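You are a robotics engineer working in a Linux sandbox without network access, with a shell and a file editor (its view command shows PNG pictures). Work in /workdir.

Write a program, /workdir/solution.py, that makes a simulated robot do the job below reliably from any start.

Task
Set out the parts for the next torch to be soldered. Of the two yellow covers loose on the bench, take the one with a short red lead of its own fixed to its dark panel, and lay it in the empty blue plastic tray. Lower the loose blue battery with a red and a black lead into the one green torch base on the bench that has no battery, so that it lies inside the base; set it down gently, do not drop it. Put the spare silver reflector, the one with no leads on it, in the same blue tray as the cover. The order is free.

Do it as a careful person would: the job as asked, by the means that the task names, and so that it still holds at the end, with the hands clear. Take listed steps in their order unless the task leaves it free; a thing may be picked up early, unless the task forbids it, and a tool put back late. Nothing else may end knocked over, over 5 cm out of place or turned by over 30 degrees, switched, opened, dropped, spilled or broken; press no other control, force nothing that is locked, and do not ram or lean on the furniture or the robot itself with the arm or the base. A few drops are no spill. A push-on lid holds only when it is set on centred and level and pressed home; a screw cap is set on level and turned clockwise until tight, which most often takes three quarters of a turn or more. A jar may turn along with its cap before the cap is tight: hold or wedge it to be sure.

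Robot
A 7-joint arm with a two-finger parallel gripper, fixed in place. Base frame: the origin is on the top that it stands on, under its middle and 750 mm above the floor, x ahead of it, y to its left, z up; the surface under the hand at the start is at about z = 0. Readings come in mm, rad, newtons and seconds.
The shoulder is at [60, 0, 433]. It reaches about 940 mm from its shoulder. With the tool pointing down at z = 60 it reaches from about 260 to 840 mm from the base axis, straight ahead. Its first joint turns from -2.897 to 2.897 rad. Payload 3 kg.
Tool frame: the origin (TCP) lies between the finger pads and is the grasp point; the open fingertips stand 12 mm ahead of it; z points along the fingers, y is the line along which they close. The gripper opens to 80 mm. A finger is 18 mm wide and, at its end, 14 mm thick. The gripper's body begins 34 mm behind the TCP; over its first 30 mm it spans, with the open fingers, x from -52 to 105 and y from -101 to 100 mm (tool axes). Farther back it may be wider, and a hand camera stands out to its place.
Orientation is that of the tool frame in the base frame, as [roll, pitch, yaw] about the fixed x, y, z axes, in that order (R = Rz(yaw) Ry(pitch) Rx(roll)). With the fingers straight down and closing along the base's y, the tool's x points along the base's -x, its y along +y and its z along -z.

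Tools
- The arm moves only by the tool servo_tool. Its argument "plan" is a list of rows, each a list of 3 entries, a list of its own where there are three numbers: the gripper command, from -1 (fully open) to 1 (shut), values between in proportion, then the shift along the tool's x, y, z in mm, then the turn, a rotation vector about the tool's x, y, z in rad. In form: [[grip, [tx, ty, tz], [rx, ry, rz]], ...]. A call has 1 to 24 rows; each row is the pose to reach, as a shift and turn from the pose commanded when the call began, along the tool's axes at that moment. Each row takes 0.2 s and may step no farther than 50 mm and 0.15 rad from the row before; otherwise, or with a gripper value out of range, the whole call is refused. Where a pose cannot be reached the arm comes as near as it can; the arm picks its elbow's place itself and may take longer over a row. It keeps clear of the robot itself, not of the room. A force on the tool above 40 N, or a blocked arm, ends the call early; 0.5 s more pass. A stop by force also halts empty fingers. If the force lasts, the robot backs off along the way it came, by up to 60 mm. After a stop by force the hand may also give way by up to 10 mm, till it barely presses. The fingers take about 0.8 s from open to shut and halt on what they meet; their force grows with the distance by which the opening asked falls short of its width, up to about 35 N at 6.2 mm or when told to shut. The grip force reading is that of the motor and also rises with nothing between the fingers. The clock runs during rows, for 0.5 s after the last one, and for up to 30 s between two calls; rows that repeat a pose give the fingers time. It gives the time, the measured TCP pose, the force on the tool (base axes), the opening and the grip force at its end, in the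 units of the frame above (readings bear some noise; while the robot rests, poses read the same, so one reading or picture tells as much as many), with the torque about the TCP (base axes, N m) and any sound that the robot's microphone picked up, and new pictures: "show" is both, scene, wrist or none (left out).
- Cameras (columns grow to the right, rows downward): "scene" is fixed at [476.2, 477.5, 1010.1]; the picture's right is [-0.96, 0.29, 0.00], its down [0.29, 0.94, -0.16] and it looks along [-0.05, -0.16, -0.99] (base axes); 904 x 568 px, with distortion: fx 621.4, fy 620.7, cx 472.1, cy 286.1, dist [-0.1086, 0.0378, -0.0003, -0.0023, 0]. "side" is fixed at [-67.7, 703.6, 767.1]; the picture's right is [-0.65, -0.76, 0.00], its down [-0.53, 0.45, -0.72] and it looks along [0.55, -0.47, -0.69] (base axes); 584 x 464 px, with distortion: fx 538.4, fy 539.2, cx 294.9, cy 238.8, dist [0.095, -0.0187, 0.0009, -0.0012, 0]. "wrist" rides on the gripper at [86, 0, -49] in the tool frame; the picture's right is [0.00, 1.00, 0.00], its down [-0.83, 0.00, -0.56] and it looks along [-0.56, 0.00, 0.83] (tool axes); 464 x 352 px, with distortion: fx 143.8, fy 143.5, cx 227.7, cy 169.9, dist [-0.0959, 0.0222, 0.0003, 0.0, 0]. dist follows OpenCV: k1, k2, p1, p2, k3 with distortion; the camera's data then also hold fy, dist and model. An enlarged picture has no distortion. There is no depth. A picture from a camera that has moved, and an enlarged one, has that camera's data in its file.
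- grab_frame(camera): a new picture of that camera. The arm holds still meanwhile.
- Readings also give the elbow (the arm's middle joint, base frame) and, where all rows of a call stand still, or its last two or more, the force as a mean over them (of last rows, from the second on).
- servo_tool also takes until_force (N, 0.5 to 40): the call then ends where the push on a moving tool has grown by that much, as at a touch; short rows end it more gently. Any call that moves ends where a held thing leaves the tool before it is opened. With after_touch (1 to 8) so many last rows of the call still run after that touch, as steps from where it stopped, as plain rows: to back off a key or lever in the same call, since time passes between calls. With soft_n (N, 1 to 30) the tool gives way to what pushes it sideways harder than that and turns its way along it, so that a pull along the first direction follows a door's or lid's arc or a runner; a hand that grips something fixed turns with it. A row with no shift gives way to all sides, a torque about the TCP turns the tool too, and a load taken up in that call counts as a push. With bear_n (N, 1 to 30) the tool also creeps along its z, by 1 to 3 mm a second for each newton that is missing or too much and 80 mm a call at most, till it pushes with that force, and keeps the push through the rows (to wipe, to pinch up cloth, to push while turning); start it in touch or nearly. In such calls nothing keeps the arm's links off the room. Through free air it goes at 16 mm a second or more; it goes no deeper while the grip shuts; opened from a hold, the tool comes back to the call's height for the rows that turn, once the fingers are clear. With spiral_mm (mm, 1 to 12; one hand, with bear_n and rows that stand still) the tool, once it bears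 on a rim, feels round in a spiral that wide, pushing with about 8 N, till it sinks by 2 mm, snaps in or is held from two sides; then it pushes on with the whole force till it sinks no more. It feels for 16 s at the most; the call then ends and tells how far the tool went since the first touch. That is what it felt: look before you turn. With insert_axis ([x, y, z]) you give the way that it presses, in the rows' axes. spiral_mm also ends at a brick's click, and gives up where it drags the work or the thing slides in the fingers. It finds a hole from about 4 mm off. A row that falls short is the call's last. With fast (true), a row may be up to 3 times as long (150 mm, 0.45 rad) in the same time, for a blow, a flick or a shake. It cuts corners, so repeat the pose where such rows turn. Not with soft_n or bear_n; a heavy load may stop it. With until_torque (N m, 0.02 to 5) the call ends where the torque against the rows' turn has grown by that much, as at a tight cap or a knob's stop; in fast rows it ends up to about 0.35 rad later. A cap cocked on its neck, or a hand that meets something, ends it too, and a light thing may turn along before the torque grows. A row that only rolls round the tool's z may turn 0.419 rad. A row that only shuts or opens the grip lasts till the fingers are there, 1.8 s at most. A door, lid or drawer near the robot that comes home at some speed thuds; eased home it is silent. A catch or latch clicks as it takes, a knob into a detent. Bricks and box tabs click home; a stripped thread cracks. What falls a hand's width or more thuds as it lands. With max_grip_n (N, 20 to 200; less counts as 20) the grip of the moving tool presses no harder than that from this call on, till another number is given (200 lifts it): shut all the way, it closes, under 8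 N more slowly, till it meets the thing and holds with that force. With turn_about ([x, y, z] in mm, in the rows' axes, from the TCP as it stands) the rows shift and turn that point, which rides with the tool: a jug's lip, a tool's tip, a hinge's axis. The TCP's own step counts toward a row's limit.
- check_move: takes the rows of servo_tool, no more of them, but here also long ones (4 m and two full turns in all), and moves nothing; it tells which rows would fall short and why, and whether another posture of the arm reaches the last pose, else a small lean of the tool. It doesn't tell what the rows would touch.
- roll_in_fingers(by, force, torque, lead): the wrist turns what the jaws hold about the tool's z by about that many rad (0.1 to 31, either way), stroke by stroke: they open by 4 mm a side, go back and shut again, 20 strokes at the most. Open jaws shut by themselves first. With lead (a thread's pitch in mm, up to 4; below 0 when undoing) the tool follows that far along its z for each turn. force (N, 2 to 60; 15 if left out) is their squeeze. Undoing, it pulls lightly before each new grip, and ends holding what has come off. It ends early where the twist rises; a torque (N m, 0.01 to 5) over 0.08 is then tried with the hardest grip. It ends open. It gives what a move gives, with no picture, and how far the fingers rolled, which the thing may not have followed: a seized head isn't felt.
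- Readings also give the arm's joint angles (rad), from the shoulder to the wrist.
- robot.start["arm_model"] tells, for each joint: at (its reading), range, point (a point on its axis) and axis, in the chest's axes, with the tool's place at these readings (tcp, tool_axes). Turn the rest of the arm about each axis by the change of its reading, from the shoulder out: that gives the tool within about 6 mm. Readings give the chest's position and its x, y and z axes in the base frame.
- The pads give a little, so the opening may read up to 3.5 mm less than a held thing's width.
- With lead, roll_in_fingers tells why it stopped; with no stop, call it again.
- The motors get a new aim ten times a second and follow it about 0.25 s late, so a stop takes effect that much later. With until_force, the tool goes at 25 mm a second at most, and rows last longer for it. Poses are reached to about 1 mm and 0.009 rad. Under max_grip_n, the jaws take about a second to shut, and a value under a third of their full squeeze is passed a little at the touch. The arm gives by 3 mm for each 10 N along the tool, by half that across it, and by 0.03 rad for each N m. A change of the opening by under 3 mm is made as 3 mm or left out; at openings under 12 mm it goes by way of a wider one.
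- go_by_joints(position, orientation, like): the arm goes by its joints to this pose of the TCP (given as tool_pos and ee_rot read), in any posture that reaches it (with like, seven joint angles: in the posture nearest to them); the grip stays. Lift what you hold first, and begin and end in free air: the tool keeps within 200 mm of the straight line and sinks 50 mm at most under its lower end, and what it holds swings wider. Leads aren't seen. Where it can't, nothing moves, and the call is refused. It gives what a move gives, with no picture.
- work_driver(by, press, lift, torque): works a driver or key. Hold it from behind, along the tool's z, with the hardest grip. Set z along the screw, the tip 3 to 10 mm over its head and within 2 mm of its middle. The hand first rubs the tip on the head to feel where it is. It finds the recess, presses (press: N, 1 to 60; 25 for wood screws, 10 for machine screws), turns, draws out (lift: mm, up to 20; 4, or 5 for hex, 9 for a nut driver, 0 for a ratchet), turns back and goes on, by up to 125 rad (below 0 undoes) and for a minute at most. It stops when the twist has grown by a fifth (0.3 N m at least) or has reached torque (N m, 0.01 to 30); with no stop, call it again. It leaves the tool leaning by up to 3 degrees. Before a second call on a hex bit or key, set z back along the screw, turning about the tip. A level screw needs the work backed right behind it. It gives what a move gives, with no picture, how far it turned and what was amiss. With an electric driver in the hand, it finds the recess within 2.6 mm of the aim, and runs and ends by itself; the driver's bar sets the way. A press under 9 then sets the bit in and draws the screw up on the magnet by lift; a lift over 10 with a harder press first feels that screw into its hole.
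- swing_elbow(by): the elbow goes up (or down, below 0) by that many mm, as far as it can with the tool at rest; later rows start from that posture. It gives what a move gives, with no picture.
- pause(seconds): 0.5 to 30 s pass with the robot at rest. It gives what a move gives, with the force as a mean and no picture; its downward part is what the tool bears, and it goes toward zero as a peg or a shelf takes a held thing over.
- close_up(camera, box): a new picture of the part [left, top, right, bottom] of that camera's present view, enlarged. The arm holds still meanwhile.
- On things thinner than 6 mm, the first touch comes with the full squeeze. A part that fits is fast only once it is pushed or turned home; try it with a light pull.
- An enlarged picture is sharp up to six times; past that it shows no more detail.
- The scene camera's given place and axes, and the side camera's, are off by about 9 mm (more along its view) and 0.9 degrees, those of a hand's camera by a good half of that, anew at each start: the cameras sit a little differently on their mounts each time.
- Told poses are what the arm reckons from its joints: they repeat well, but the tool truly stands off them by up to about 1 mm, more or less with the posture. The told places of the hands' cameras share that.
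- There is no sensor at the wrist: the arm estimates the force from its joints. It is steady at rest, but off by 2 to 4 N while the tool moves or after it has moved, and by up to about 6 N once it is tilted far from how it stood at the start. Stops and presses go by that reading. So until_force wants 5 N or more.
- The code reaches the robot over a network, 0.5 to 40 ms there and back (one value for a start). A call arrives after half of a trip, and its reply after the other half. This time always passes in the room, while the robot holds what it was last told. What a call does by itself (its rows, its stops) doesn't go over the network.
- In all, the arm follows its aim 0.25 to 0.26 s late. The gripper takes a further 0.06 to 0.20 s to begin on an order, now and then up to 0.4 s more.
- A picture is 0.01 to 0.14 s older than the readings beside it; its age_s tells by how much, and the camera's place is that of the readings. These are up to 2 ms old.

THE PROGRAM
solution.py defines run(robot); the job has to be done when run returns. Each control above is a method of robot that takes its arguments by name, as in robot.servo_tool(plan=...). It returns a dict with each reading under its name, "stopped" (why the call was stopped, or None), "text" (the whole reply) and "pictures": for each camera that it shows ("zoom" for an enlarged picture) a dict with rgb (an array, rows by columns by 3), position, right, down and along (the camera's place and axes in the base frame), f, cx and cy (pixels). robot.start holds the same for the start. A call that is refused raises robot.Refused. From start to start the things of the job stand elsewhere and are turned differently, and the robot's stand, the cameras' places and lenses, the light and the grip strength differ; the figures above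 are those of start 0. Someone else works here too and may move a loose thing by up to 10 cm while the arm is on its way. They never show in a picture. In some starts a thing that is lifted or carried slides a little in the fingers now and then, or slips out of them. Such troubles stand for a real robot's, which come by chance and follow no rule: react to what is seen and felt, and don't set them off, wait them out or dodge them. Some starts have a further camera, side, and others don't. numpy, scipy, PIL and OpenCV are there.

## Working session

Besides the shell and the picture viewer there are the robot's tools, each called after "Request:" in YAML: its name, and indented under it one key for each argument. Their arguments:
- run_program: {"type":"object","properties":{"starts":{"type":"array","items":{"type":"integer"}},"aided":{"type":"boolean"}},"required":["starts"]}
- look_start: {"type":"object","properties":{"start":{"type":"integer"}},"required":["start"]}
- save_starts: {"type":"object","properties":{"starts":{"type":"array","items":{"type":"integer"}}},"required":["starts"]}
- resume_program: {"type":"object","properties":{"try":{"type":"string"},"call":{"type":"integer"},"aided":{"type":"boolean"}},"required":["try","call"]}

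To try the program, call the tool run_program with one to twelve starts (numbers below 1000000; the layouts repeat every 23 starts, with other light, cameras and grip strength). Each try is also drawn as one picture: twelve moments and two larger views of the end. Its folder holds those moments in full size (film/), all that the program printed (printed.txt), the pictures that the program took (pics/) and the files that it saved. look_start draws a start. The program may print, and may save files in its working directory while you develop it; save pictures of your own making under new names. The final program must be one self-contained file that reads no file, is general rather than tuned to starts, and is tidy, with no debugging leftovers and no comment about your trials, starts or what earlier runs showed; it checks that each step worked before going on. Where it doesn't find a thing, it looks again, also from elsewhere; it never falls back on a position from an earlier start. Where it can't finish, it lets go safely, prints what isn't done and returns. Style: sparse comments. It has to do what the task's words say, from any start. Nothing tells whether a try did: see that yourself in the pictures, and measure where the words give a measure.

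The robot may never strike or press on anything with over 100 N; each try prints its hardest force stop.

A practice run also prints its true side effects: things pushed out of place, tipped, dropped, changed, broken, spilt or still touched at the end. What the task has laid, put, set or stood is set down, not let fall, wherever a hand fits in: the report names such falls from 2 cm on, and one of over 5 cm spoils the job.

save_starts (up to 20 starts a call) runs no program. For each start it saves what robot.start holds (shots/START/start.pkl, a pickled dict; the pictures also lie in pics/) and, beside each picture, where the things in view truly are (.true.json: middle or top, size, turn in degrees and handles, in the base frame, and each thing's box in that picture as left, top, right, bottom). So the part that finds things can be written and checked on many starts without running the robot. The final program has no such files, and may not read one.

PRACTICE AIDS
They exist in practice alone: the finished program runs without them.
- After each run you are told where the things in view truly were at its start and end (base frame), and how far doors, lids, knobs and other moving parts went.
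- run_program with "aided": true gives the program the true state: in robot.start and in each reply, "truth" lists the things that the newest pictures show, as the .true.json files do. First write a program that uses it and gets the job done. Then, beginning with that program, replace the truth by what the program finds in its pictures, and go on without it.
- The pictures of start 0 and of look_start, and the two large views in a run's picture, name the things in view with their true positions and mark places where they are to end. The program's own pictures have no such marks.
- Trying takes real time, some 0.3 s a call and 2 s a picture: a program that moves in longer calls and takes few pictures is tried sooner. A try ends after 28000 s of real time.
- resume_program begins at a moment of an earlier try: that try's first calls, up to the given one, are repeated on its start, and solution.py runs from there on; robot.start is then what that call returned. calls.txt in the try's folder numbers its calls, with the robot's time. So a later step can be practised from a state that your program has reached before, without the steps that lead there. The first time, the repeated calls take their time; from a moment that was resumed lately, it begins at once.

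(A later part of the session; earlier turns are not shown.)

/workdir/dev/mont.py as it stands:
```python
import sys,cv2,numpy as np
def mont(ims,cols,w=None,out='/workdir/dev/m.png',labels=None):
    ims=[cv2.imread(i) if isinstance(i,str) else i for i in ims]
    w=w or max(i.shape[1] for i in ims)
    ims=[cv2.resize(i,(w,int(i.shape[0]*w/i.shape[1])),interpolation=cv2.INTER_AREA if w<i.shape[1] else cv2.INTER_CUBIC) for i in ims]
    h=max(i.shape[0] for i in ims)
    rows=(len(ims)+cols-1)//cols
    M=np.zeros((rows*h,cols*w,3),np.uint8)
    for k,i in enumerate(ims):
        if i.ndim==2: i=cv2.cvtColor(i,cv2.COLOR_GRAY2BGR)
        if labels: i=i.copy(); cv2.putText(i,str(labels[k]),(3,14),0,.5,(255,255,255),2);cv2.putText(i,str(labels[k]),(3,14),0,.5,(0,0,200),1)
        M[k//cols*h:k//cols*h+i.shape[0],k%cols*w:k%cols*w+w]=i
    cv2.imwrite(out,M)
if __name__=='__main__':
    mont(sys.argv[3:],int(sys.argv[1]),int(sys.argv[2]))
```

Request:
run_program:
  starts: [5001,23457,77123,190004,333336,480011,612345,750019,888887,999331]

```text
start 5001: the program ran to its end; ended at 181 s after 151 calls; force stops 0; side effects: none; picture: runs/031_start5001/film.png
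truly, at the start (base frame, mm): cover with a red lead middle [654.0, 487.0, 10.0], turned -5.0 degrees; finished goods tray middle [205.0, 344.0, 15.0], turned -99.0 degrees; wired battery middle [731.0, 430.0, 9.0], turned 19.0 degrees; empty torch base middle [551.0, 253.0, 11.0], turned 89.0 degrees; spare reflector middle [475.0, 256.0, 14.0], turned -39.0 degrees; battery clip middle [544.0, 218.0, 14.0], slid to -0.0 (shut 0.0, open 2.0); black lead middle [671.0, 257.0, 27.0], turned to -0.0 degrees (shut 0.0, open 360.0); torch base with white tape middle [722.0, 235.0, 11.0], turned -17.0 degrees; black lead middle [601.0, 300.0, 9.0], turned to -0.0 degrees (shut 0.0, open 360.0); torch button middle [743.0, 252.0, 17.0], slid to -0.0 (shut 0.0, open 2.0); reflector middle [826.0, 191.0, 9.0], turned to 0.0 degrees (shut 0.0, open 360.0); led strip middle [616.0, 336.0, 1.0], turned -50.0 degrees; yellow torch cover middle [759.0, 282.0, 9.0], turned -12.0 degrees
truly, at the end (base frame, mm): cover with a red lead middle [201.0, 329.0, 12.0], turned 171.0 degrees; finished goods tray middle [205.0, 344.0, 15.0], turned -99.0 degrees; wired battery middle [557.0, 217.0, 14.0], turned 89.0 degrees; empty torch base middle [554.0, 251.0, 11.0], turned 89.0 degrees; spare reflector middle [226.0, 377.0, 17.0], turned -18.0 degrees; red lead middle [184.0, 339.0, 16.0], turned to -1.5 degrees (shut 0.0, open 360.0); red lead middle [196.0, 335.0, 15.0], turned to -1.0 degrees (shut 0.0, open 360.0); red lead middle [208.0, 329.0, 13.0], turned to -0.5 degrees (shut 0.0, open 360.0); conveyor switch middle [6.0, 522.0, 69.0], turned to -24.0 degrees (shut -24.0, open 24.0); reflector middle [287.0, 528.0, 17.0], turned to -0.1 degrees (shut 0.0, open 360.0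); reflector middle [323.0, 480.0, 17.0], turned to -0.0 degrees (shut 0.0, open 360.0); reflector lead middle [332.0, 511.0, 23.0], turned to 0.0 degrees (shut 0.0, open 360.0); reflector lead middle [348.0, 476.0, 20.0], turned to 0.0 degrees (shut 0.0, open 360.0); reflector lead middle [370.0, 460.0, 25.0], turned to 0.0 degrees (shut 0.0, open 360.0); reflector lead middle [356.0, 510.0, 23.0], turned to 0.0 degrees (shut 0.0, open 360.0); reflector lead middle [392.0, 468.0, 26.0], turned to -0.0 degrees (shut 0.0, open 360.0)
truly, parts that move: battery clip slides from 0 (shut) to 2 (open) mm: -0 at the start, -0 to 1 on the way, 0.8 at the end; black lead turns from 0 (shut) to 360 (open) degrees: -0 at the start, -0 to -0 on the way, -0 at the end; black lead turns from 0 (shut) to 360 (open) degrees: -0 at the start, -0 to -0 on the way, -0 at the end; torch button slides from 0 (shut) to 2 (open) mm: -0 at the start, -0 to -0 on the way, -0 at the end; reflector turns from 0 (shut) to 360 (open) degrees: 0 at the start, 0 to 0 on the way, -0 at the end; reflector turns from 0 (shut) to 360 (open) degrees: -0 at the start, -0 to -0 on the way, -0 at the end; reflector turns from 0 (shut) to 360 (open) degrees: -0.1 at the start, -0.1 to -0.1 on the way, -0.1 at the end; reflector lead turns from 0 (shut) to 360 (open) degrees: 0 at the start, 0 to 0 on the way, 0 at the end
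[151] All three parts are in place.

start 23457: the program ran to its end; ended at 170 s after 148 calls; force stops 0; side effects: none; picture: runs/031_start23457/film.png
truly, at the start (base frame, mm): cover with a red lead middle [654.0, 537.0, 10.0], turned -5.0 degrees; finished goods tray middle [306.0, 258.0, 15.0], turned -89.0 degrees; wired battery middle [731.0, 480.0, 9.0], turned 19.0 degrees; empty torch base middle [521.0, 338.0, 11.0], turned 97.0 degrees; spare reflector middle [348.0, 376.0, 14.0], turned -12.0 degrees; reflector lead middle [392.0, 518.0, 26.0], turned to -0.0 degrees (shut 0.0, open 360.0); battery clip middle [518.0, 302.0, 14.0], slid to -0.0 (shut 0.0, open 2.0); reflector lead middle [348.0, 526.0, 20.0], turned to 0.0 degrees (shut 0.0, open 360.0); reflector middle [323.0, 530.0, 17.0], turned to -0.0 degrees (shut 0.0, open 360.0); torch button middle [452.0, 516.0, 17.0], slid to -0.0 (shut 0.0, open 2.0); reflector lead middle [332.0, 561.0, 23.0], turned to 0.0 degrees (shut 0.0, open 360.0); reflector lead middle [313.0, 575.0, 19.0], turned to 0.0 degrees (shut 0.0, open 360.0); torch button middle [407.0, 565.0, 17.0], slid to -0.0 (shut 0.0, open 2.0); reflector middle [287.0, 578.0, 17.0], turned to -0.1 degrees (shut 0.0, open 360.0); green torch base middle [457.0, 541.0, 11.0], turned -156.0 degrees; black lead middle [601.0, 350.0, 9.0], turned to -0.0 degrees (shut 0.0, open 360.0)
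truly, at the end (base frame, mm): cover with a red lead middle [304.0, 241.0, 12.0], turned -179.0 degrees; finished goods tray middle [306.0, 258.0, 15.0], turned -89.0 degrees; wired battery middle [531.0, 305.0, 14.0], turned 95.0 degrees; empty torch base middle [524.0, 337.0, 11.0], turned 95.0 degrees; spare reflector middle [266.0, 294.0, 17.0], turned -11.0 degrees; red lead middle [284.0, 248.0, 16.0], turned to -1.8 degrees (shut 0.0, open 360.0); red lead middle [297.0, 246.0, 15.0], turned to -1.0 degrees (shut 0.0, open 360.0); reflector middle [323.0, 530.0, 17.0], turned to -0.0 degrees (shut 0.0, open 360.0); reflector lead middle [348.0, 526.0, 20.0], turned to 0.0 degrees (shut 0.0, open 360.0); reflector lead middle [392.0, 518.0, 26.0], turned to -0.0 degrees (shut 0.0, open 360.0); reflector lead middle [332.0, 561.0, 23.0], turned to 0.0 degrees (shut 0.0, open 360.0); reflector middle [287.0, 578.0, 17.0], turned to -0.1 degrees (shut 0.0, open 360.0); reflector lead middle [313.0, 575.0, 19.0], turned to 0.0 degrees (shut 0.0, open 360.0); torch button middle [502.0, 350.0, 17.0], slid to -0.0 (shut 0.0, open 2.0); torch button middle [452.0, 516.0, 17.0], slid to -0.0 (shut 0.0, open 2.0); torch button middle [407.0, 565.0, 17.0], slid to -0.0 (shut 0.0, open 2.0)
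truly, parts that move: reflector lead turns from 0 (shut) to 360 (open) degrees: -0 at the start, -0 to -0 on the way, -0 at the end; battery clip slides from 0 (shut) to 2 (open) mm: -0 at the start, -0 to 1.1 on the way, 0.8 at the end; reflector lead turns from 0 (shut) to 360 (open) degrees: 0 at the start, 0 to 0 on the way, 0 at the end; reflector turns from 0 (shut) to 360 (open) degrees: -0 at the start, -0 to -0 on the way, -0 at the end; torch button slides from 0 (shut) to 2 (open) mm: -0 at the start, -0 to -0 on the way, -0 at the end; reflector lead turns from 0 (shut) to 360 (open) degrees: 0 at the start, 0 to 0 on the way, 0 at the end; reflector lead turns from 0 (shut) to 360 (open) degrees: 0 at the start, 0 to 0 on the way, 0 at the end; reflector turns from 0 (shut) to 360 (open) degrees: -0.1 at the start, -0.1 to -0.1 on the way, -0.1 at the end
[148] All three parts are in place.

start 77123: the program ran to its end; ended at 178 s after 153 calls; force stops 0; side effects: none; picture: runs/031_start77123/film.png
truly, at the start (base frame, mm): cover with a red lead middle [654.0, 587.0, 10.0], turned -5.0 degrees; finished goods tray middle [200.0, 358.0, 15.0], turned 91.0 degrees; wired battery middle [731.0, 530.0, 9.0], turned 19.0 degrees; empty torch base middle [460.0, 443.0, 11.0], turned -178.0 degrees; spare reflector middle [440.0, 308.0, 14.0], turned -76.0 degrees; battery clip middle [495.0, 437.0, 14.0], slid to -0.0 (shut 0.0, open 2.0)
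truly, at the end (base frame, mm): cover with a red lead middle [199.0, 375.0, 12.0], turned -179.0 degrees; finished goods tray middle [200.0, 359.0, 15.0], turned 91.0 degrees; wired battery middle [496.0, 449.0, 14.0], turned -178.0 degrees; empty torch base middle [461.0, 444.0, 11.0], turned -178.0 degrees; spare reflector middle [242.0, 323.0, 17.0], turned -60.0 degrees; reflector middle [323.0, 580.0, 17.0], turned to -0.0 degrees (shut 0.0, open 360.0); reflector lead middle [348.0, 576.0, 20.0], turned to 0.0 degrees (shut 0.0, open 360.0); reflector lug middle [351.0, 592.0, 25.0], slid to -0.0 (shut 0.0, open 2.0); reflector lead middle [392.0, 568.0, 26.0], turned to -0.0 degrees (shut 0.0, open 360.0); reflector middle [287.0, 628.0, 17.0], turned to -0.1 degrees (shut 0.0, open 360.0); reflector lead middle [313.0, 625.0, 19.0], turned to 0.0 degrees (shut 0.0, open 360.0); reflector lead middle [356.0, 610.0, 23.0], turned to 0.0 degrees (shut 0.0, open 360.0); battery clip middle [497.0, 437.0, 14.0], slid to 0.8 (shut 0.0, open 2.0); conveyor switch middle [6.0, 622.0, 69.0], turned to -24.0 degrees (shut -24.0, open 24.0); green torch base middle [457.0, 591.0, 11.0], turned -156.0 degrees; green torch base middle [413.0, 640.0, 11.0], turned -160.0 degrees
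truly, parts that move: battery clip slides from 0 (shut) to 2 (open) mm: -0 at the start, -0 to 1.3 on the way, 0.8 at the end; reflector turns from 0 (shut) to 360 (open) degrees: -0 at the start, -0 to -0 on the way, -0 at the end; reflector lead turns from 0 (shut) to 360 (open) degrees: 0 at the start, 0 to 0 on the way, 0 at the end; reflector lug slides from 0 (shut) to 2 (open) mm: -0 at the start, -0 to -0 on the way, -0 at the end; reflector lead turns from 0 (shut) to 360 (open) degrees: -0 at the start, -0 to -0 on the way, -0 at the end; reflector turns from 0 (shut) to 360 (open) degrees: -0.1 at the start, -0.1 to -0.1 on the way, -0.1 at the end; reflector lead turns from 0 (shut) to 360 (open) degrees: 0 at the start, 0 to 0 on the way, 0 at the end; reflector lead turns from 0 (shut) to 360 (open) degrees: 0 at the start, 0 to 0 on the way, 0 at the end
[153] All three parts are in place.

start 190004: the program ran to its end; ended at 166 s after 150 calls; force stops 0; side effects: none; picture: runs/031_start190004/film.png
truly, at the start (base frame, mm): cover with a red lead middle [654.0, 537.0, 10.0], turned -5.0 degrees; finished goods tray middle [300.0, 289.0, 15.0], turned -163.0 degrees; wired battery middle [731.0, 480.0, 9.0], turned 19.0 degrees; empty torch base middle [519.0, 255.0, 11.0], turned -28.0 degrees; spare reflector middle [518.0, 404.0, 14.0], turned -178.0 degrees; battery clip middle [491.0, 278.0, 14.0], slid to -0.0 (shut 0.0, open 2.0); torch base with white tape middle [722.0, 285.0, 11.0], turned -17.0 degrees
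truly, at the end (base frame, mm): cover with a red lead middle [285.0, 283.0, 12.0], turned -73.0 degrees; finished goods tray middle [300.0, 289.0, 15.0], turned -163.0 degrees; wired battery middle [488.0, 269.0, 14.0], turned -29.0 degrees; empty torch base middle [518.0, 256.0, 11.0], turned -29.0 degrees; spare reflector middle [334.0, 300.0, 17.0], turned 124.0 degrees; red lead middle [281.0, 289.0, 13.0], turned to -0.4 degrees (shut 0.0, open 360.0); red lead middle [281.0, 275.0, 15.0], turned to -0.9 degrees (shut 0.0, open 360.0); red lead middle [283.0, 263.0, 16.0], turned to -1.4 degrees (shut 0.0, open 360.0); reflector lead middle [370.0, 510.0, 25.0], turned to 0.0 degrees (shut 0.0, open 360.0); reflector lead middle [392.0, 518.0, 26.0], turned to -0.0 degrees (shut 0.0, open 360.0); reflector lead middle [348.0, 526.0, 20.0], turned to 0.0 degrees (shut 0.0, open 360.0); reflector middle [323.0, 530.0, 17.0], turned to -0.0 degrees (shut 0.0, open 360.0); reflector lead middle [417.0, 528.0, 22.0], turned to -0.0 degrees (shut 0.0, open 360.0); battery clip middle [491.0, 280.0, 14.0], slid to 0.8 (shut 0.0, open 2.0); reflector lead middle [356.0, 560.0, 23.0], turned to 0.0 degrees (shut 0.0, open 360.0); reflector lead middle [332.0, 561.0, 23.0], turned to 0.0 degrees (shut 0.0, open 360.0)
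truly, parts that move: battery clip slides from 0 (shut) to 2 (open) mm: -0 at the start, -0 to 1 on the way, 0.8 at the end; reflector lead turns from 0 (shut) to 360 (open) degrees: 0 at the start, 0 to 0 on the way, 0 at the end; reflector lead turns from 0 (shut) to 360 (open) degrees: -0 at the start, -0 to -0 on the way, -0 at the end; reflector lead turns from 0 (shut) to 360 (open) degrees: 0 at the start, 0 to 0 on the way, 0 at the end; reflector turns from 0 (shut) to 360 (open) degrees: -0 at the start, -0 to -0 on the way, -0 at the end; reflector lead turns from 0 (shut) to 360 (open) degrees: 0 at the start, 0 to 0 on the way, -0 at the end; torch button slides from 0 (shut) to 2 (open) mm: -0 at the start, -0 to -0 on the way, -0 at the end; reflector lead turns from 0 (shut) to 360 (open) degrees: 0 at the start, 0 to 0 on the way, 0 at the end
[150] All three parts are in place.

start 333336: the program ran to its end; ended at 178 s after 155 calls; force stops 0; side effects: none; picture: runs/031_start333336/film.png
truly, at the start (base frame, mm): cover with a red lead middle [654.0, 537.0, 10.0], turned -5.0 degrees; finished goods tray middle [306.0, 258.0, 15.0], turned -89.0 degrees; wired battery middle [731.0, 480.0, 9.0], turned 19.0 degrees; empty torch base middle [521.0, 338.0, 11.0], turned 97.0 degrees; spare reflector middle [348.0, 376.0, 14.0], turned -12.0 degrees; battery clip middle [518.0, 302.0, 14.0], slid to -0.0 (shut 0.0, open 2.0); reflector lead middle [392.0, 518.0, 26.0], turned to -0.0 degrees (shut 0.0, open 360.0); reflector lead middle [417.0, 528.0, 22.0], turned to 0.0 degrees (shut 0.0, open 360.0); reflector lead middle [348.0, 526.0, 20.0], turned to 0.0 degrees (shut 0.0, open 360.0); torch button middle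 [452.0, 516.0, 17.0], slid to -0.0 (shut 0.0, open 2.0); reflector middle [323.0, 530.0, 17.0], turned to -0.0 degrees (shut 0.0, open 360.0); reflector lead middle [356.0, 560.0, 23.0], turned to 0.0 degrees (shut 0.0, open 360.0); reflector lead middle [332.0, 561.0, 23.0], turned to 0.0 degrees (shut 0.0, open 360.0); black lead middle [601.0, 350.0, 9.0], turned to -0.0 degrees (shut 0.0, open 360.0); reflector lead middle [378.0, 571.0, 22.0], turned to -0.0 degrees (shut 0.0, open 360.0); torch button middle [407.0, 565.0, 17.0], slid to -0.0 (shut 0.0, open 2.0)
truly, at the end (base frame, mm): cover with a red lead middle [304.0, 276.0, 12.0], turned -179.0 degrees; finished goods tray middle [306.0, 259.0, 15.0], turned -89.0 degrees; wired battery middle [530.0, 305.0, 14.0], turned 96.0 degrees; empty torch base middle [523.0, 336.0, 11.0], turned 96.0 degrees; spare reflector middle [327.0, 224.0, 17.0], turned -26.0 degrees; red lead middle [311.0, 278.0, 13.0], turned to -0.5 degrees (shut 0.0, open 360.0); battery clip middle [519.0, 300.0, 14.0], slid to 0.8 (shut 0.0, open 2.0); reflector lead middle [392.0, 518.0, 26.0], turned to -0.0 degrees (shut 0.0, open 360.0); reflector lead middle [348.0, 526.0, 20.0], turned to 0.0 degrees (shut 0.0, open 360.0); reflector middle [323.0, 530.0, 17.0], turned to -0.0 degrees (shut 0.0, open 360.0); reflector lead middle [417.0, 528.0, 22.0], turned to -0.0 degrees (shut 0.0, open 360.0); torch button middle [452.0, 516.0, 17.0], slid to -0.0 (shut 0.0, open 2.0); reflector lead middle [332.0, 561.0, 23.0], turned to 0.0 degrees (shut 0.0, open 360.0); reflector lead middle [356.0, 560.0, 23.0], turned to 0.0 degrees (shut 0.0, open 360.0); reflector lead middle [313.0, 575.0, 19.0], turned to 0.0 degrees (shut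 0.0, open 360.0); reflector lead middle [378.0, 571.0, 22.0], turned to -0.0 degrees (shut 0.0, open 360.0)
truly, parts that move: battery clip slides from 0 (shut) to 2 (open) mm: -0 at the start, -0 to 1.2 on the way, 0.8 at the end; reflector lead turns from 0 (shut) to 360 (open) degrees: -0 at the start, -0 to -0 on the way, -0 at the end; reflector lead turns from 0 (shut) to 360 (open) degrees: 0 at the start, 0 to 0 on the way, -0 at the end; reflector lead turns from 0 (shut) to 360 (open) degrees: 0 at the start, 0 to 0 on the way, 0 at the end; torch button slides from 0 (shut) to 2 (open) mm: -0 at the start, -0 to -0 on the way, -0 at the end; reflector turns from 0 (shut) to 360 (open) degrees: -0 at the start, -0 to -0 on the way, -0 at the end; reflector lead turns from 0 (shut) to 360 (open) degrees: 0 at the start, 0 to 0 on the way, 0 at the end; reflector lead turns from 0 (shut) to 360 (open) degrees: 0 at the start, 0 to 0 on the way, 0 at the end
[155] All three parts are in place.

start 480011: the program ran to its end; ended at 166 s after 149 calls; force stops 0; side effects: none; picture: runs/031_start480011/film.png
truly, at the start (base frame, mm): cover with a red lead middle [654.0, 537.0, 10.0], turned -5.0 degrees; finished goods tray middle [300.0, 289.0, 15.0], turned -163.0 degrees; wired battery middle [731.0, 480.0, 9.0], turned 19.0 degrees; empty torch base middle [519.0, 255.0, 11.0], turned -28.0 degrees; spare reflector middle [518.0, 404.0, 14.0], turned -178.0 degrees; battery clip middle [491.0, 278.0, 14.0], slid to -0.0 (shut 0.0, open 2.0); reflector lead middle [348.0, 526.0, 20.0], turned to 0.0 degrees (shut 0.0, open 360.0); reflector middle [323.0, 530.0, 17.0], turned to -0.0 degrees (shut 0.0, open 360.0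); torch button middle [452.0, 516.0, 17.0], slid to -0.0 (shut 0.0, open 2.0); reflector middle [287.0, 578.0, 17.0], turned to -0.1 degrees (shut 0.0, open 360.0); green torch base middle [457.0, 541.0, 11.0], turned -156.0 degrees
truly, at the end (base frame, mm): cover with a red lead middle [283.0, 282.0, 12.0], turned -73.0 degrees; finished goods tray middle [300.0, 289.0, 15.0], turned -163.0 degrees; wired battery middle [486.0, 268.0, 14.0], turned -29.0 degrees; empty torch base middle [517.0, 255.0, 11.0], turned -29.0 degrees; spare reflector middle [334.0, 279.0, 17.0], turned 124.0 degrees; red lead middle [279.0, 288.0, 13.0], turned to -0.5 degrees (shut 0.0, open 360.0); red lead middle [280.0, 274.0, 15.0], turned to -0.9 degrees (shut 0.0, open 360.0); red lead middle [281.0, 261.0, 16.0], turned to -1.4 degrees (shut 0.0, open 360.0); battery clip middle [490.0, 278.0, 14.0], slid to 0.8 (shut 0.0, open 2.0); reflector lead middle [348.0, 526.0, 20.0], turned to 0.0 degrees (shut 0.0, open 360.0); reflector middle [323.0, 530.0, 17.0], turned to -0.0 degrees (shut 0.0, open 360.0); torch button middle [452.0, 516.0, 17.0], slid to -0.0 (shut 0.0, open 2.0); green torch base middle [457.0, 541.0, 11.0], turned -156.0 degrees; reflector middle [287.0, 578.0, 17.0], turned to -0.1 degrees (shut 0.0, open 360.0); led strip middle [533.0, 520.0, 1.0], turned -65.0 degrees; green torch base middle [413.0, 590.0, 11.0], turned -160.0 degrees
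truly, parts that move: battery clip slides from 0 (shut) to 2 (open) mm: -0 at the start, -0 to 1.1 on the way, 0.8 at the end; reflector lead turns from 0 (shut) to 360 (open) degrees: 0 at the start, 0 to 0 on the way, 0 at the end; reflector turns from 0 (shut) to 360 (open) degrees: -0 at the start, -0 to -0 on the way, -0 at the end; torch button slides from 0 (shut) to 2 (open) mm: -0 at the start, -0 to -0 on the way, -0 at the end; reflector turns from 0 (shut) to 360 (open) degrees: -0.1 at the start, -0.1 to -0.1 on the way, -0.1 at the end; black lead turns from 0 (shut) to 360 (open) degrees: -0 at the start, -0 to 2.1 on the way, 2.1 at the end; reflector lead turns from 0 (shut) to 360 (open) degrees: -0 at the start, -0 to -0 on the way, -0 at the end; red lead turns from 0 (shut) to 360 (open) degrees: -0 at the start, -0 to -0 on the way, -0 at the end
[149] All three parts are in place.

start 612345: the program ran to its end; ended at 168 s after 146 calls; force stops 0; side effects: none; picture: runs/031_start612345/film.png
truly, at the start (base frame, mm): cover with a red lead middle [654.0, 487.0, 10.0], turned -5.0 degrees; finished goods tray middle [224.0, 309.0, 15.0], turned 160.0 degrees; wired battery middle [731.0, 430.0, 9.0], turned 19.0 degrees; empty torch base middle [478.0, 195.0, 11.0], turned -153.0 degrees; spare reflector middle [481.0, 349.0, 14.0], turned -32.0 degrees; reflector middle [323.0, 480.0, 17.0], turned to -0.0 degrees (shut 0.0, open 360.0); torch button middle [452.0, 466.0, 17.0], slid to -0.0 (shut 0.0, open 2.0); torch button middle [407.0, 515.0, 17.0], slid to -0.0 (shut 0.0, open 2.0); green torch base middle [457.0, 491.0, 11.0], turned -156.0 degrees; reflector middle [287.0, 528.0, 17.0], turned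 to -0.1 degrees (shut 0.0, open 360.0); torch button middle [475.0, 170.0, 17.0], slid to -0.0 (shut 0.0, open 2.0); green torch base middle [413.0, 540.0, 11.0], turned -160.0 degrees; led strip middle [533.0, 470.0, 1.0], turned -65.0 degrees; reflector lead middle [380.0, 590.0, 19.0], turned to 0.0 degrees (shut 0.0, open 360.0); led strip middle [557.0, 469.0, 2.0], turned -134.0 degrees; reflector middle [349.0, 607.0, 15.0], turned to -0.0 degrees (shut 0.0, open 360.0)
truly, at the end (base frame, mm): cover with a red lead middle [241.0, 303.0, 12.0], turned -110.0 degrees; finished goods tray middle [224.0, 309.0, 15.0], turned 160.0 degrees; wired battery middle [507.0, 214.0, 14.0], turned -152.0 degrees; empty torch base middle [477.0, 194.0, 11.0], turned -152.0 degrees; spare reflector middle [197.0, 342.0, 17.0], turned 37.0 degrees; red lead middle [241.0, 311.0, 13.0], turned to -0.4 degrees (shut 0.0, open 360.0); red lead middle [233.0, 299.0, 15.0], turned to -0.8 degrees (shut 0.0, open 360.0); conveyor switch middle [6.0, 522.0, 69.0], turned to -24.0 degrees (shut -24.0, open 24.0); reflector middle [287.0, 528.0, 17.0], turned to -0.1 degrees (shut 0.0, open 360.0); reflector middle [323.0, 480.0, 17.0], turned to -0.0 degrees (shut 0.0, open 360.0); reflector lead middle [332.0, 511.0, 23.0], turned to 0.0 degrees (shut 0.0, open 360.0); reflector lead middle [370.0, 460.0, 25.0], turned to 0.0 degrees (shut 0.0, open 360.0); reflector lead middle [392.0, 468.0, 26.0], turned to -0.0 degrees (shut 0.0, open 360.0); reflector middle [255.0, 631.0, 15.0], turned to 0.0 degrees (shut 0.0, open 360.0); reflector lead middle [277.0, 641.0, 17.0], turned to 0.0 degrees (shut 0.0, open 360.0); grey soldering station plug middle [-120.0, 433.0, 14.0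], turned 0.0 degrees
truly, parts that move: reflector turns from 0 (shut) to 360 (open) degrees: -0 at the start, -0 to -0 on the way, -0 at the end; torch button slides from 0 (shut) to 2 (open) mm: -0 at the start, -0 to -0 on the way, -0 at the end; reflector turns from 0 (shut) to 360 (open) degrees: -0.1 at the start, -0.1 to -0.1 on the way, -0.1 at the end; reflector lead turns from 0 (shut) to 360 (open) degrees: 0 at the start, 0 to 0 on the way, -0 at the end; reflector turns from 0 (shut) to 360 (open) degrees: -0 at the start, -0 to -0 on the way, -0 at the end; reflector lead turns from 0 (shut) to 360 (open) degrees: 0 at the start, 0 to 0 on the way, 0 at the end; reflector turns from 0 (shut) to 360 (open) degrees: 0 at the start, 0 to 0 on the way, 0 at the end; reflector lead turns from 0 (shut) to 360 (open) degrees: 0 at the start, 0 to 0 on the way, 0 at the end
[146] All three parts are in place.

start 750019: the program ran to its end; ended at 547 s after 517 calls; force stops 0; side effects: none; picture: runs/031_start750019/film.png
truly, at the start (base frame, mm): cover with a red lead middle [654.0, 587.0, 10.0], turned -5.0 degrees; finished goods tray middle [171.0, 391.0, 15.0], turned -105.0 degrees; wired battery middle [731.0, 530.0, 9.0], turned 19.0 degrees; empty torch base middle [535.0, 311.0, 11.0], turned -85.0 degrees; spare reflector middle [460.0, 453.0, 14.0], turned -87.0 degrees; reflector middle [323.0, 580.0, 17.0], turned to -0.0 degrees (shut 0.0, open 360.0); reflector middle [287.0, 628.0, 17.0], turned to -0.1 degrees (shut 0.0, open 360.0); conveyor switch middle [6.0, 622.0, 69.0], turned to -24.0 degrees (shut -24.0, open 24.0)
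truly, at the end (base frame, mm): cover with a red lead middle [156.0, 369.0, 12.0], turned 158.0 degrees; finished goods tray middle [154.0, 398.0, 15.0], turned -106.0 degrees; wired battery middle [415.0, 412.0, 9.0], turned -101.0 degrees; empty torch base middle [535.0, 311.0, 11.0], turned -85.0 degrees; spare reflector middle [181.0, 427.0, 17.0], turned -100.0 degrees; red lead middle [141.0, 384.0, 16.0], turned to -3.1 degrees (shut 0.0, open 360.0); red lead middle [152.0, 377.0, 14.0], turned to -1.6 degrees (shut 0.0, open 360.0); red lead middle [163.0, 369.0, 12.0], turned to -0.4 degrees (shut 0.0, open 360.0); conveyor switch middle [6.0, 622.0, 69.0], turned to -24.0 degrees (shut -24.0, open 24.0); reflector middle [323.0, 580.0, 17.0], turned to -0.0 degrees (shut 0.0, open 360.0); reflector middle [287.0, 628.0, 17.0], turned to -0.1 degrees (shut 0.0, open 360.0); reflector lead middle [348.0, 576.0, 20.0], turned to 0.0 degrees (shut 0.0, open 360.0); reflector lead middle [313.0, 625.0, 19.0], turned to 0.0 degrees (shut 0.0, open 360.0); reflector lead middle [370.0, 560.0, 25.0], turned to 0.0 degrees (shut 0.0, open 360.0); reflector lead middle [332.0, 611.0, 23.0], turned to 0.0 degrees (shut 0.0, open 360.0); reflector lead middle [356.0, 610.0, 23.0], turned to 0.0 degrees (shut 0.0, open 360.0)
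truly, parts that move: reflector turns from 0 (shut) to 360 (open) degrees: -0 at the start, -0 to -0 on the way, -0 at the end; reflector turns from 0 (shut) to 360 (open) degrees: -0.1 at the start, -0.1 to -0.1 on the way, -0.1 at the end; conveyor switch turns from -24 (shut) to 24 (open) degrees: -24 at the start, -24 to -24 on the way, -24 at the end; reflector turns from 0 (shut) to 360 (open) degrees: 0 at the start, 0 to 0 on the way, 0 at the end; reflector lead turns from 0 (shut) to 360 (open) degrees: 0 at the start, 0 to 0 on the way, 0 at the end; reflector turns from 0 (shut) to 360 (open) degrees: -0 at the start, -0 to -0 on the way, -0 at the end; reflector lead turns from 0 (shut) to 360 (open) degrees: 0 at the start, 0 to 0 on the way, 0 at the end; reflector lead turns from 0 (shut) to 360 (open) degrees: -0 at the start, -0 to -0 on the way, -0 at the end
[133] the battery has been moved
[145] the battery has been moved
[156] the battery has been moved
[167] the battery has been moved
[181] the fingers met something at the battery
[192] the battery has been moved
[208] the fingers did not close on the battery properly
[220] the battery has been moved
[236] the fingers did not close on the battery properly
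[269] the fingers met something at the battery
[347] the battery was not found
[382] the fingers did not close on the battery properly
[400] the battery has been moved
[430] the fingers met something at the battery
[509] the battery was not found
[517] Not done: battery

start 888887: the program ran to its end; ended at 173 s after 152 calls; force stops 0; side effects: none; picture: runs/031_start888887/film.png
truly, at the start (base frame, mm): cover with a red lead middle [654.0, 537.0, 10.0], turned -5.0 degrees; finished goods tray middle [249.0, 285.0, 15.0], turned 13.0 degrees; wired battery middle [731.0, 480.0, 9.0], turned 19.0 degrees; empty torch base middle [541.0, 267.0, 11.0], turned -104.0 degrees; spare reflector middle [388.0, 258.0, 14.0], turned 76.0 degrees; battery clip middle [556.0, 300.0, 14.0], slid to -0.0 (shut 0.0, open 2.0); black lead middle [632.0, 322.0, 19.0], turned to -0.0 degrees (shut 0.0, open 360.0); black lead middle [671.0, 307.0, 27.0], turned to -0.0 degrees (shut 0.0, open 360.0); black lead middle [601.0, 350.0, 9.0], turned to -0.0 degrees (shut 0.0, open 360.0); torch base with white tape middle [722.0, 285.0, 11.0], turned -17.0 degrees
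truly, at the end (base frame, mm): cover with a red lead middle [233.0, 282.0, 12.0], turned -77.0 degrees; finished goods tray middle [249.0, 285.0, 15.0], turned 13.0 degrees; wired battery middle [545.0, 299.0, 14.0], turned -104.0 degrees; empty torch base middle [540.0, 265.0, 11.0], turned -104.0 degrees; spare reflector middle [292.0, 257.0, 17.0], turned -1.0 degrees; battery clip middle [556.0, 298.0, 14.0], slid to 0.8 (shut 0.0, open 2.0); reflector lead middle [370.0, 510.0, 25.0], turned to 0.0 degrees (shut 0.0, open 360.0); reflector lead middle [392.0, 518.0, 26.0], turned to -0.0 degrees (shut 0.0, open 360.0); black lead middle [601.0, 350.0, 9.0], turned to -0.0 degrees (shut 0.0, open 360.0); reflector lead middle [348.0, 526.0, 20.0], turned to 0.0 degrees (shut 0.0, open 360.0); reflector lead middle [417.0, 528.0, 22.0], turned to -0.0 degrees (shut 0.0, open 360.0); reflector middle [323.0, 530.0, 17.0], turned to -0.0 degrees (shut 0.0, open 360.0); black lead middle [632.0, 322.0, 19.0], turned to -0.0 degrees (shut 0.0, open 360.0); led strip middle [616.0, 386.0, 1.0], turned -50.0 degrees; reflector lead middle [356.0, 560.0, 23.0], turned to 0.0 degrees (shut 0.0, open 360.0); reflector lead middle [332.0, 561.0, 23.0], turned to 0.0 degrees (shut 0.0, open 360.0)
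truly, parts that move: battery clip slides from 0 (shut) to 2 (open) mm: -0 at the start, -0 to 1.5 on the way, 0.8 at the end; black lead turns from 0 (shut) to 360 (open) degrees: -0 at the start, -0 to -0 on the way, -0 at the end; black lead turns from 0 (shut) to 360 (open) degrees: -0 at the start, -0 to -0 on the way, -0 at the end; black lead turns from 0 (shut) to 360 (open) degrees: -0 at the start, -0 to -0 on the way, -0 at the end; reflector lead turns from 0 (shut) to 360 (open) degrees: 0 at the start, 0 to 0 on the way, 0 at the end; reflector lead turns from 0 (shut) to 360 (open) degrees: 0 at the start, 0 to 0 on the way, 0 at the end; reflector turns from 0 (shut) to 360 (open) degrees: -0 at the start, -0 to -0 on the way, -0 at the end; reflector lead turns from 0 (shut) to 360 (open) degrees: -0 at the start, -0 to -0 on the way, -0 at the end
[152] All three parts are in place.

start 999331: the program ran to its end; ended at 173 s after 151 calls; force stops 0; side effects: none; picture: runs/031_start999331/film.png
truly, at the start (base frame, mm): cover with a red lead middle [654.0, 587.0, 10.0], turned -5.0 degrees; finished goods tray middle [200.0, 358.0, 15.0], turned 91.0 degrees; wired battery middle [731.0, 530.0, 9.0], turned 19.0 degrees; empty torch base middle [460.0, 443.0, 11.0], turned -178.0 degrees; spare reflector middle [440.0, 308.0, 14.0], turned -76.0 degrees
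truly, at the end (base frame, mm): cover with a red lead middle [200.0, 376.0, 12.0], turned -179.0 degrees; finished goods tray middle [200.0, 358.0, 15.0], turned 91.0 degrees; wired battery middle [493.0, 447.0, 14.0], turned -178.0 degrees; empty torch base middle [460.0, 443.0, 11.0], turned -178.0 degrees; spare reflector middle [240.0, 321.0, 17.0], turned -90.0 degrees; reflector middle [323.0, 580.0, 17.0], turned to -0.0 degrees (shut 0.0, open 360.0); reflector middle [287.0, 628.0, 17.0], turned to -0.1 degrees (shut 0.0, open 360.0); battery clip middle [495.0, 436.0, 14.0], slid to 0.8 (shut 0.0, open 2.0); conveyor switch middle [6.0, 622.0, 69.0], turned to -24.0 degrees (shut -24.0, open 24.0); green torch base middle [457.0, 591.0, 11.0], turned -156.0 degrees; green torch base middle [413.0, 640.0, 11.0], turned -160.0 degrees; reflector middle [349.0, 707.0, 15.0], turned to -0.0 degrees (shut 0.0, open 360.0); reflector middle [255.0, 731.0, 15.0], turned to 0.0 degrees (shut 0.0, open 360.0); grey soldering station plug middle [-120.0, 533.0, 14.0], turned 0.0 degrees; led strip middle [533.0, 570.0, 1.0], turned -65.0 degrees; black lead middle [601.0, 400.0, 9.0], turned to -0.0 degrees (shut 0.0, open 360.0)
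truly, parts that move: reflector turns from 0 (shut) to 360 (open) degrees: -0 at the start, -0 to -0 on the way, -0 at the end; reflector turns from 0 (shut) to 360 (open) degrees: -0.1 at the start, -0.1 to -0.1 on the way, -0.1 at the end; battery clip slides from 0 (shut) to 2 (open) mm: -0 at the start, -0 to 1.5 on the way, 0.8 at the end; conveyor switch turns from -24 (shut) to 24 (open) degrees: -24 at the start, -24 to -24 on the way, -24 at the end; reflector turns from 0 (shut) to 360 (open) degrees: -0 at the start, -0 to -0 on the way, -0 at the end; reflector turns from 0 (shut) to 360 (open) degrees: 0 at the start, 0 to 0 on the way, 0 at the end; reflector lug slides from 0 (shut) to 2 (open) mm: -0 at the start, -0 to -0 on the way, -0 at the end; reflector lead turns from 0 (shut) to 360 (open) degrees: 0 at the start, 0 to 0 on the way, 0 at the end
[151] All three parts are in place.
```

```bash
cd /workdir; grep -v "options\|  fit" runs/031_start750019/log.txt | awk '$1<=160' | cut -c1-175 | grep -v look_over
```

```text
  5   9.9   calibrate -> None [4.2, -7.9, -18.5] 0.15
  7   9.9  examine tray <166.1 385.0 0.0 y165.0 p0.0 r0.0> -> <166.3 384.8 6.2 y165.8 p0.0 r0.0> | None
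  9  15.3   calibrate -> None [0.6, -0.8, -9.1] 0.96
 11  15.3  examine cover <757.1 385.0 0.0 y-10.0 p0.0 r0.0> -> None | None
 12  15.3  examine cover <874.1 373.0 0.0 y180.0 p0.0 r0.0> -> None | None
 13  15.3  examine cover <811.1 316.0 0.0 y90.0 p0.0 r0.0> -> None | None
 16  18.5  examine cover <652.1 589.0 0.0 y0.0 p0.0 r0.0> -> <652.4 588.1 0.0 y-5.3 p-0.0 r-0.0> | None
 17  18.5  choose (420) -> (<-50.0 0.0 19.7 y0.0 p8.0 r-172.0> 54 (35 41) 1.20)
 20  22.0  confirm cover -> True | <652.6 588.1 0.0 y-5.3 p-0.0 r-0.0>
 22  25.4  lower <602.8 592.8 19.7 y-5.3 p8.0 r-172.0> 4 6 -> 0.60 [-0.2, -0.4, 0.6] 54.00 [0.6, 1.6, 0.5, 0.7, -0.7, 0.8, -2.0]
 25  28.1  check_hold -> None slide [0.8, 0.2, -0.5] [-4.0, -0.7, -0.7] w 38.50 z 59.50
 26  28.1   check would fall short: row 9, 10 (row 9: joint 7 at its end (1 is at the shoulder); short by 4.0 mm and 0.471 rad; another posture of the arm reaches the last pos
 27  28.1  choose ((2.15 <220.1 389.5 17.7 y164.9 p8.6 r-167.9> <170.5 401.2 9.2 y165.8 p0.0 r0.0>) (5.25 <120.9 412.9 17.7 y-15.1 p8.6 r-167.9> <170.5 401.2 9.2 y-14.2 p0.0 r
 29  32.5  check_hold -> None slide [0.7, 0.3, -0.2] [-4.4, -0.8, -0.9] w 38.50 z 68.80
 30  32.5  confirm tray -> False | <166.3 384.8 6.2 y165.8 p0.0 r0.0>
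 34  36.4  examine tray <172.3 396.8 0.0 y165.0 p0.0 r0.0> -> <169.0 395.1 -3.5 y164.8 p0.0 r0.0> | <166.3 384.8 6.2 y165.8 p0.0 r0.0>
 35  36.4  choose ((4.08 <222.9 398.9 8.3 y163.8 p8.7 r-167.5> <173.5 411.5 -0.5 y164.8 p0.0 r0.0>) (9.39 <124.1 424.1 8.3 y-16.2 p8.7 r-167.5> <173.5 411.5 -0.5 y-15.2 p0.0 r
 37  41.9  check_hold -> None slide [0.8, 0.4, -0.4] [-4.5, -1.0, -0.6] w 38.20 z 57.00
 38  41.9  confirm tray -> False | <169.0 395.1 -3.5 y164.8 p0.0 r0.0>
 41  45.2  examine tray <178.0 389.1 0.0 y165.0 p0.0 r0.0> -> <173.1 391.8 -3.7 y165.3 p0.0 r0.0> | <169.0 395.1 -3.5 y164.8 p0.0 r0.0>
 42  45.2  choose ((17.53 <119.3 387.4 7.8 y-15.5 p8.9 r-167.4> <168.8 375.3 -0.7 y-14.7 p0.0 r0.0>) (16.73 <218.4 363.3 7.8 y164.5 p8.9 r-167.4> <168.8 375.3 -0.7 y165.3 p0.0
 44  48.2  check_hold -> None slide [0.9, 0.1, -0.3] [-4.6, -1.0, -0.6] w 38.20 z 59.40
 45  48.2  confirm tray -> True | <173.0 392.1 0.0 y165.3 p0.0 r0.0>
 47  51.3   lower <218.5 363.9 31.4 y164.5 p8.9 r-167.3> 4 6 -> 0.16 [0.4, -0.7, -0.3] 38.20 [1.0, 0.7, 0.1, 2.4, 0.1, 0.3, 1.2]
 48  54.4    stop stopped in row 13: the force on the tool changed by as much as was asked; the commanded po [218.5, 363.4, 22.5] [-1.1, -2.8, 1.8] 38.20
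 49  55.8    stop stopped in row 4: the force on the tool changed by as much as was asked; the commanded pos [218.6, 363.4, 22.3] [-1.1, -3.3, 2.7] 38.20
 49  55.8   lower <218.5 363.9 15.4 y164.5 p8.9 r-167.3> 1 5 -> 6.86 [-1.1, -3.3, 2.7] 38.20 [1.0, 0.7, 0.1, 2.4, 0.1, 0.3, 1.2]
 52  59.1  set_down <168.6 375.7 3.0 y165.3 p0.0 r0.0> -> None
 52  59.1 into_tray cover -> False
 56  63.4  examine tray <173.0 392.1 0.0 y165.0 p0.0 r0.0> -> <173.1 392.7 0.0 y165.7 p0.0 r0.0> | <173.0 392.1 0.0 y165.3 p0.0 r0.0>
 58  63.4  examine cover <171.7 381.2 0.0 y160.0 p0.0 r0.0> -> <171.7 380.9 0.0 y162.5 p-0.0 r-0.0> | <168.7 375.2 3.9 y165.2 p0.1 r-0.2>
 58  63.4 into_tray cover -> True
 61  67.4  examine reflector <462.1 452.0 26.6 y0.0 p90.0 r0.0> -> <462.5 453.2 26.6 y-26.8 p90.0 r26.8> | None
 62  67.4  choose (72) -> (<-1.5 -0.0 -0.0 y-90.0 p0.0 r90.0> 64 (40 46.50) 0.02)
 65  72.7  confirm reflector -> True | <462.2 453.2 26.6 y-14.0 p90.0 r14.0>
 67  76.0  lower <462.2 453.2 25.1 y-90.0 p-0.0 r180.0> 4 6 -> 0.30 [-1.1, -1.2, 0.2] 64.00 [0.6, 0.9, 0.2, 1.8, -0.4, 0.4, -0.5]
 70  78.7  check_hold -> None slide [0.2, -0.1, 0.4] [0.5, -0.6, 0.0] w 44.50 z 65.20
 71  78.7  choose (840) -> <220.7 417.7 29.6 y-14.3 p90.0 r0.0>
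 73  81.5  check_hold -> None slide [-0.0, 0.2, 0.3] [0.4, -0.7, -0.0] w 44.50 z 69.50
 74  81.5  confirm tray -> True | <172.7 392.4 0.0 y165.6 p0.0 r0.0>
 76  84.7   lower <220.6 417.2 38.4 y-104.4 p0.7 r179.6> 4 6 -> -0.14 [-0.5, 0.0, 0.1] 44.50 [1.1, 0.7, 0.1, 2.4, -0.4, 0.1, 0.2]
 77  88.0    stop stopped in row 14: the force on the tool changed by as much as was asked; the commanded po [220.9, 417.8, 27.6] [-0.8, -1.2, 1.0] 44.50
 78  89.4    stop stopped in row 4: the force on the tool changed by as much as was asked; the commanded pos [220.1, 417.8, 27.4] [-0.5, -1.8, 1.1] 44.50
 78  89.4   lower <220.6 417.2 22.4 y-104.4 p0.7 r179.6> 1 5 -> 4.96 [-0.5, -1.8, 1.1] 44.50 [1.1, 0.7, 0.0, 2.4, -0.4, 0.1, 0.2]
 80  92.0  set_down <220.4 417.3 29.6 y-14.4 p90.0 r0.0> -> None
 80  92.0 into_tray reflector -> False
 84  95.1  examine tray <172.7 395.4 0.0 y165.0 p0.0 r0.0> -> <170.8 395.1 0.0 y165.6 p0.0 r0.0> | <172.7 392.4 0.0 y165.6 p0.0 r0.0>
 87  96.9  examine reflector <221.9 417.9 26.6 y0.0 p90.0 r0.0> -> <220.5 418.8 26.6 y-109.5 p90.0 r109.5> | <219.9 417.9 28.6 y97.5 p89.8 r-111.9>
 87  96.9 into_tray reflector -> True
 90 101.8  examine base <538.1 310.0 0.0 y-90.0 p0.0 r0.0> -> <537.3 312.4 0.0 y-85.0 p-0.0 r0.0> | None
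 93 107.8  examine battery <730.1 530.0 9.0 y20.0 p0.0 r0.0> -> <730.2 530.2 9.0 y19.2 p-0.0 r-0.0> | None
 94 107.8  choose (86) -> (<-29.0 0.0 8.6 y0.0 p28.0 r180.0> 32 (13 19) 5.94)
 97 111.7  confirm battery -> True | <730.9 530.4 9.0 y19.1 p-0.0 r-0.0>
 99 115.1  lower <703.5 520.9 17.6 y19.1 p28.0 r180.0> 4 6 -> -0.38 [0.3, -0.3, -0.1] 31.80 [0.6, 1.6, 0.3, 0.7, -0.8, 0.5, -2.3]
102 117.5  check_hold -> None slide [0.3, 0.2, 0.6] [0.1, -2.4, -0.1] w 17.00 z 58.20
104 117.5  choose (900) -> <415.4 411.9 9.0 y-100.8 p0.0 r0.0>
106 123.5  check_hold -> None slide [1.4, -0.0, -0.9] [-0.1, 4.0, 0.3] w 17.00 z 55.90
109 126.7   lower <420.7 440.7 28.2 y-100.5 p24.0 r-180.0> 4 6 -> 0.13 [0.1, -1.0, 0.1] 17.00 [0.9, 1.0, 0.0, 1.7, -0.2, 0.9, -0.3]
110 130.2    stop stopped in row 15: the force on the tool changed by as much as was asked; the commanded po [420.9, 441.5, 17.5] [1.0, -1.5, 1.8] 17.00
111 131.5    stop stopped in row 4: the force on the tool changed by as much as was asked; the commanded pos [420.9, 441.0, 17.5] [0.6, -1.5, 2.1] 17.00
111 131.5   lower <420.7 440.7 12.2 y-100.5 p24.0 r-180.0> 1 5 -> 5.33 [0.6, -1.5, 2.1] 17.00 [0.9, 1.0, 0.0, 1.7, -0.2, 0.9, -0.3]
113 134.4  set_down <415.4 411.9 9.0 y-100.8 p0.0 r0.0> -> None
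113 134.4 into_base battery -> False
117 138.3  examine base <537.3 312.4 0.0 y-90.0 p0.0 r0.0> -> <536.8 313.1 0.0 y-84.9 p-0.0 r-0.0> | <537.3 312.4 0.0 y-85.0 p-0.0 r0.0>
120 140.8  examine battery <259.6 408.2 9.0 y80.0 p0.0 r0.0> -> None | <415.6 412.2 8.3 y-100.7 p-0.1 r-0.1>
129 153.5  examine battery <250.1 330.0 9.0 y70.0 p0.0 r0.0> -> <249.8 331.4 3.8 y72.8 p-5.4 r0.1> | <415.6 412.2 8.3 y-100.7 p-0.1 r-0.1>
130 153.5  choose (86) -> (<0.0 0.0 15.5 y-90.0 p0.0 r180.0> 80 (60 66.50) 0.00)
133 159.4  confirm battery -> False | <249.8 331.4 3.8 y72.8 p-5.4 r0.1>
133 159.4 !! the battery has been moved
137 163.6  examine base <533.8 313.1 0.0 y-90.0 p0.0 r0.0> -> <534.1 313.5 0.0 y-85.2 p-0.0 r-0.0> | <536.8 313.1 0.0 y-84.9 p-0.0 r-0.0>
141 168.1  examine battery <249.8 333.4 9.0 y70.0 p0.0 r0.0> -> <245.9 327.8 -15.5 y75.2 p-9.6 r0.4> | <249.8 331.4 3.8 y72.8 p-5.4 r0.1>
142 168.1  choose (86) -> (<0.0 0.0 15.5 y-90.0 p0.0 r180.0> 80 (60 66.50) 0.00)
145 171.7  confirm battery -> False | <245.9 327.8 -15.5 y75.2 p-9.6 r0.4>
145 171.7 !! the battery has been moved
149 175.9  examine base <534.1 313.5 0.0 y-90.0 p0.0 r0.0> -> <534.3 313.5 0.0 y-85.0 p-0.0 r-0.0> | <534.1 313.5 0.0 y-85.2 p-0.0 r-0.0>
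152 179.2  examine battery <249.9 331.8 9.0 y70.0 p0.0 r0.0> -> <248.4 331.6 9.0 y75.0 p-0.0 r0.0> | <245.9 327.8 -15.5 y75.2 p-9.6 r0.4>
153 179.2  choose (86) -> (<0.0 0.0 15.5 y-90.0 p0.0 r180.0> 80 (60 66.50) 0.00)
156 182.3  confirm battery -> False | <248.4 331.6 9.0 y75.0 p-0.0 r0.0>
156 182.3 !! the battery has been moved
160 186.2  examine base <534.3 313.5 0.0 y-90.0 p0.0 r0.0> -> <534.3 313.6 0.0 y-85.1 p-0.0 r-0.0> | <534.3 313.5 0.0 y-85.0 p-0.0 r-0.0>
```

```bash
cd /workdir/runs/031_start750019/pics; ls | grep png | sed -n 1,50p | tr '\n' ' '
```

```text
000_scene.png 000_side.png 000_wrist.png 002_scene.png 006_zoom.png 007_wrist.png 008_zoom.png 011_zoom.png 012_wrist.png 013_zoom.png 014_zoom.png 015_zoom.png 017_wrist.png 018_zoom.png 023_zoom.png 029_zoom.png 033_zoom.png 034_zoom.png 038_wrist.png 039_zoom.png 043_zoom.png 044_zoom.png 046_wrist.png 047_zoom.png 051_zoom.png 052_zoom.png 064_wrist.png 065_zoom.png 066_wrist.png 067_zoom.png 070_wrist.png 071_zoom.png 076_zoom.png 082_zoom.png 085_zoom.png 086_zoom.png 097_wrist.png 098_zoom.png 101_wrist.png 102_zoom.png 104_wrist.png 105_zoom.png 109_wrist.png 110_zoom.png 114_zoom.png 120_zoom.png 121_wrist.png 125_zoom.png 126_wrist.png 137_wrist.png 
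```

```bash
cd /workdir/runs/031_start750019/pics; ls | grep png | sed -n 50,62p | tr '\n' ' '; python ../../../dev/mont.py 3 464 006_zoom.png 007_wrist.png 008_zoom.png 011_zoom.png 140_wrist.png 110_zoom.png 2>&1 | tail -1
```

```text
137_wrist.png 138_zoom.png 140_wrist.png 141_zoom.png 144_scene.png 147_wrist.png 150_wrist.png 151_zoom.png 155_zoom.png 159_wrist.png 160_zoom.png 163_wrist.png 164_zoom.png 
```

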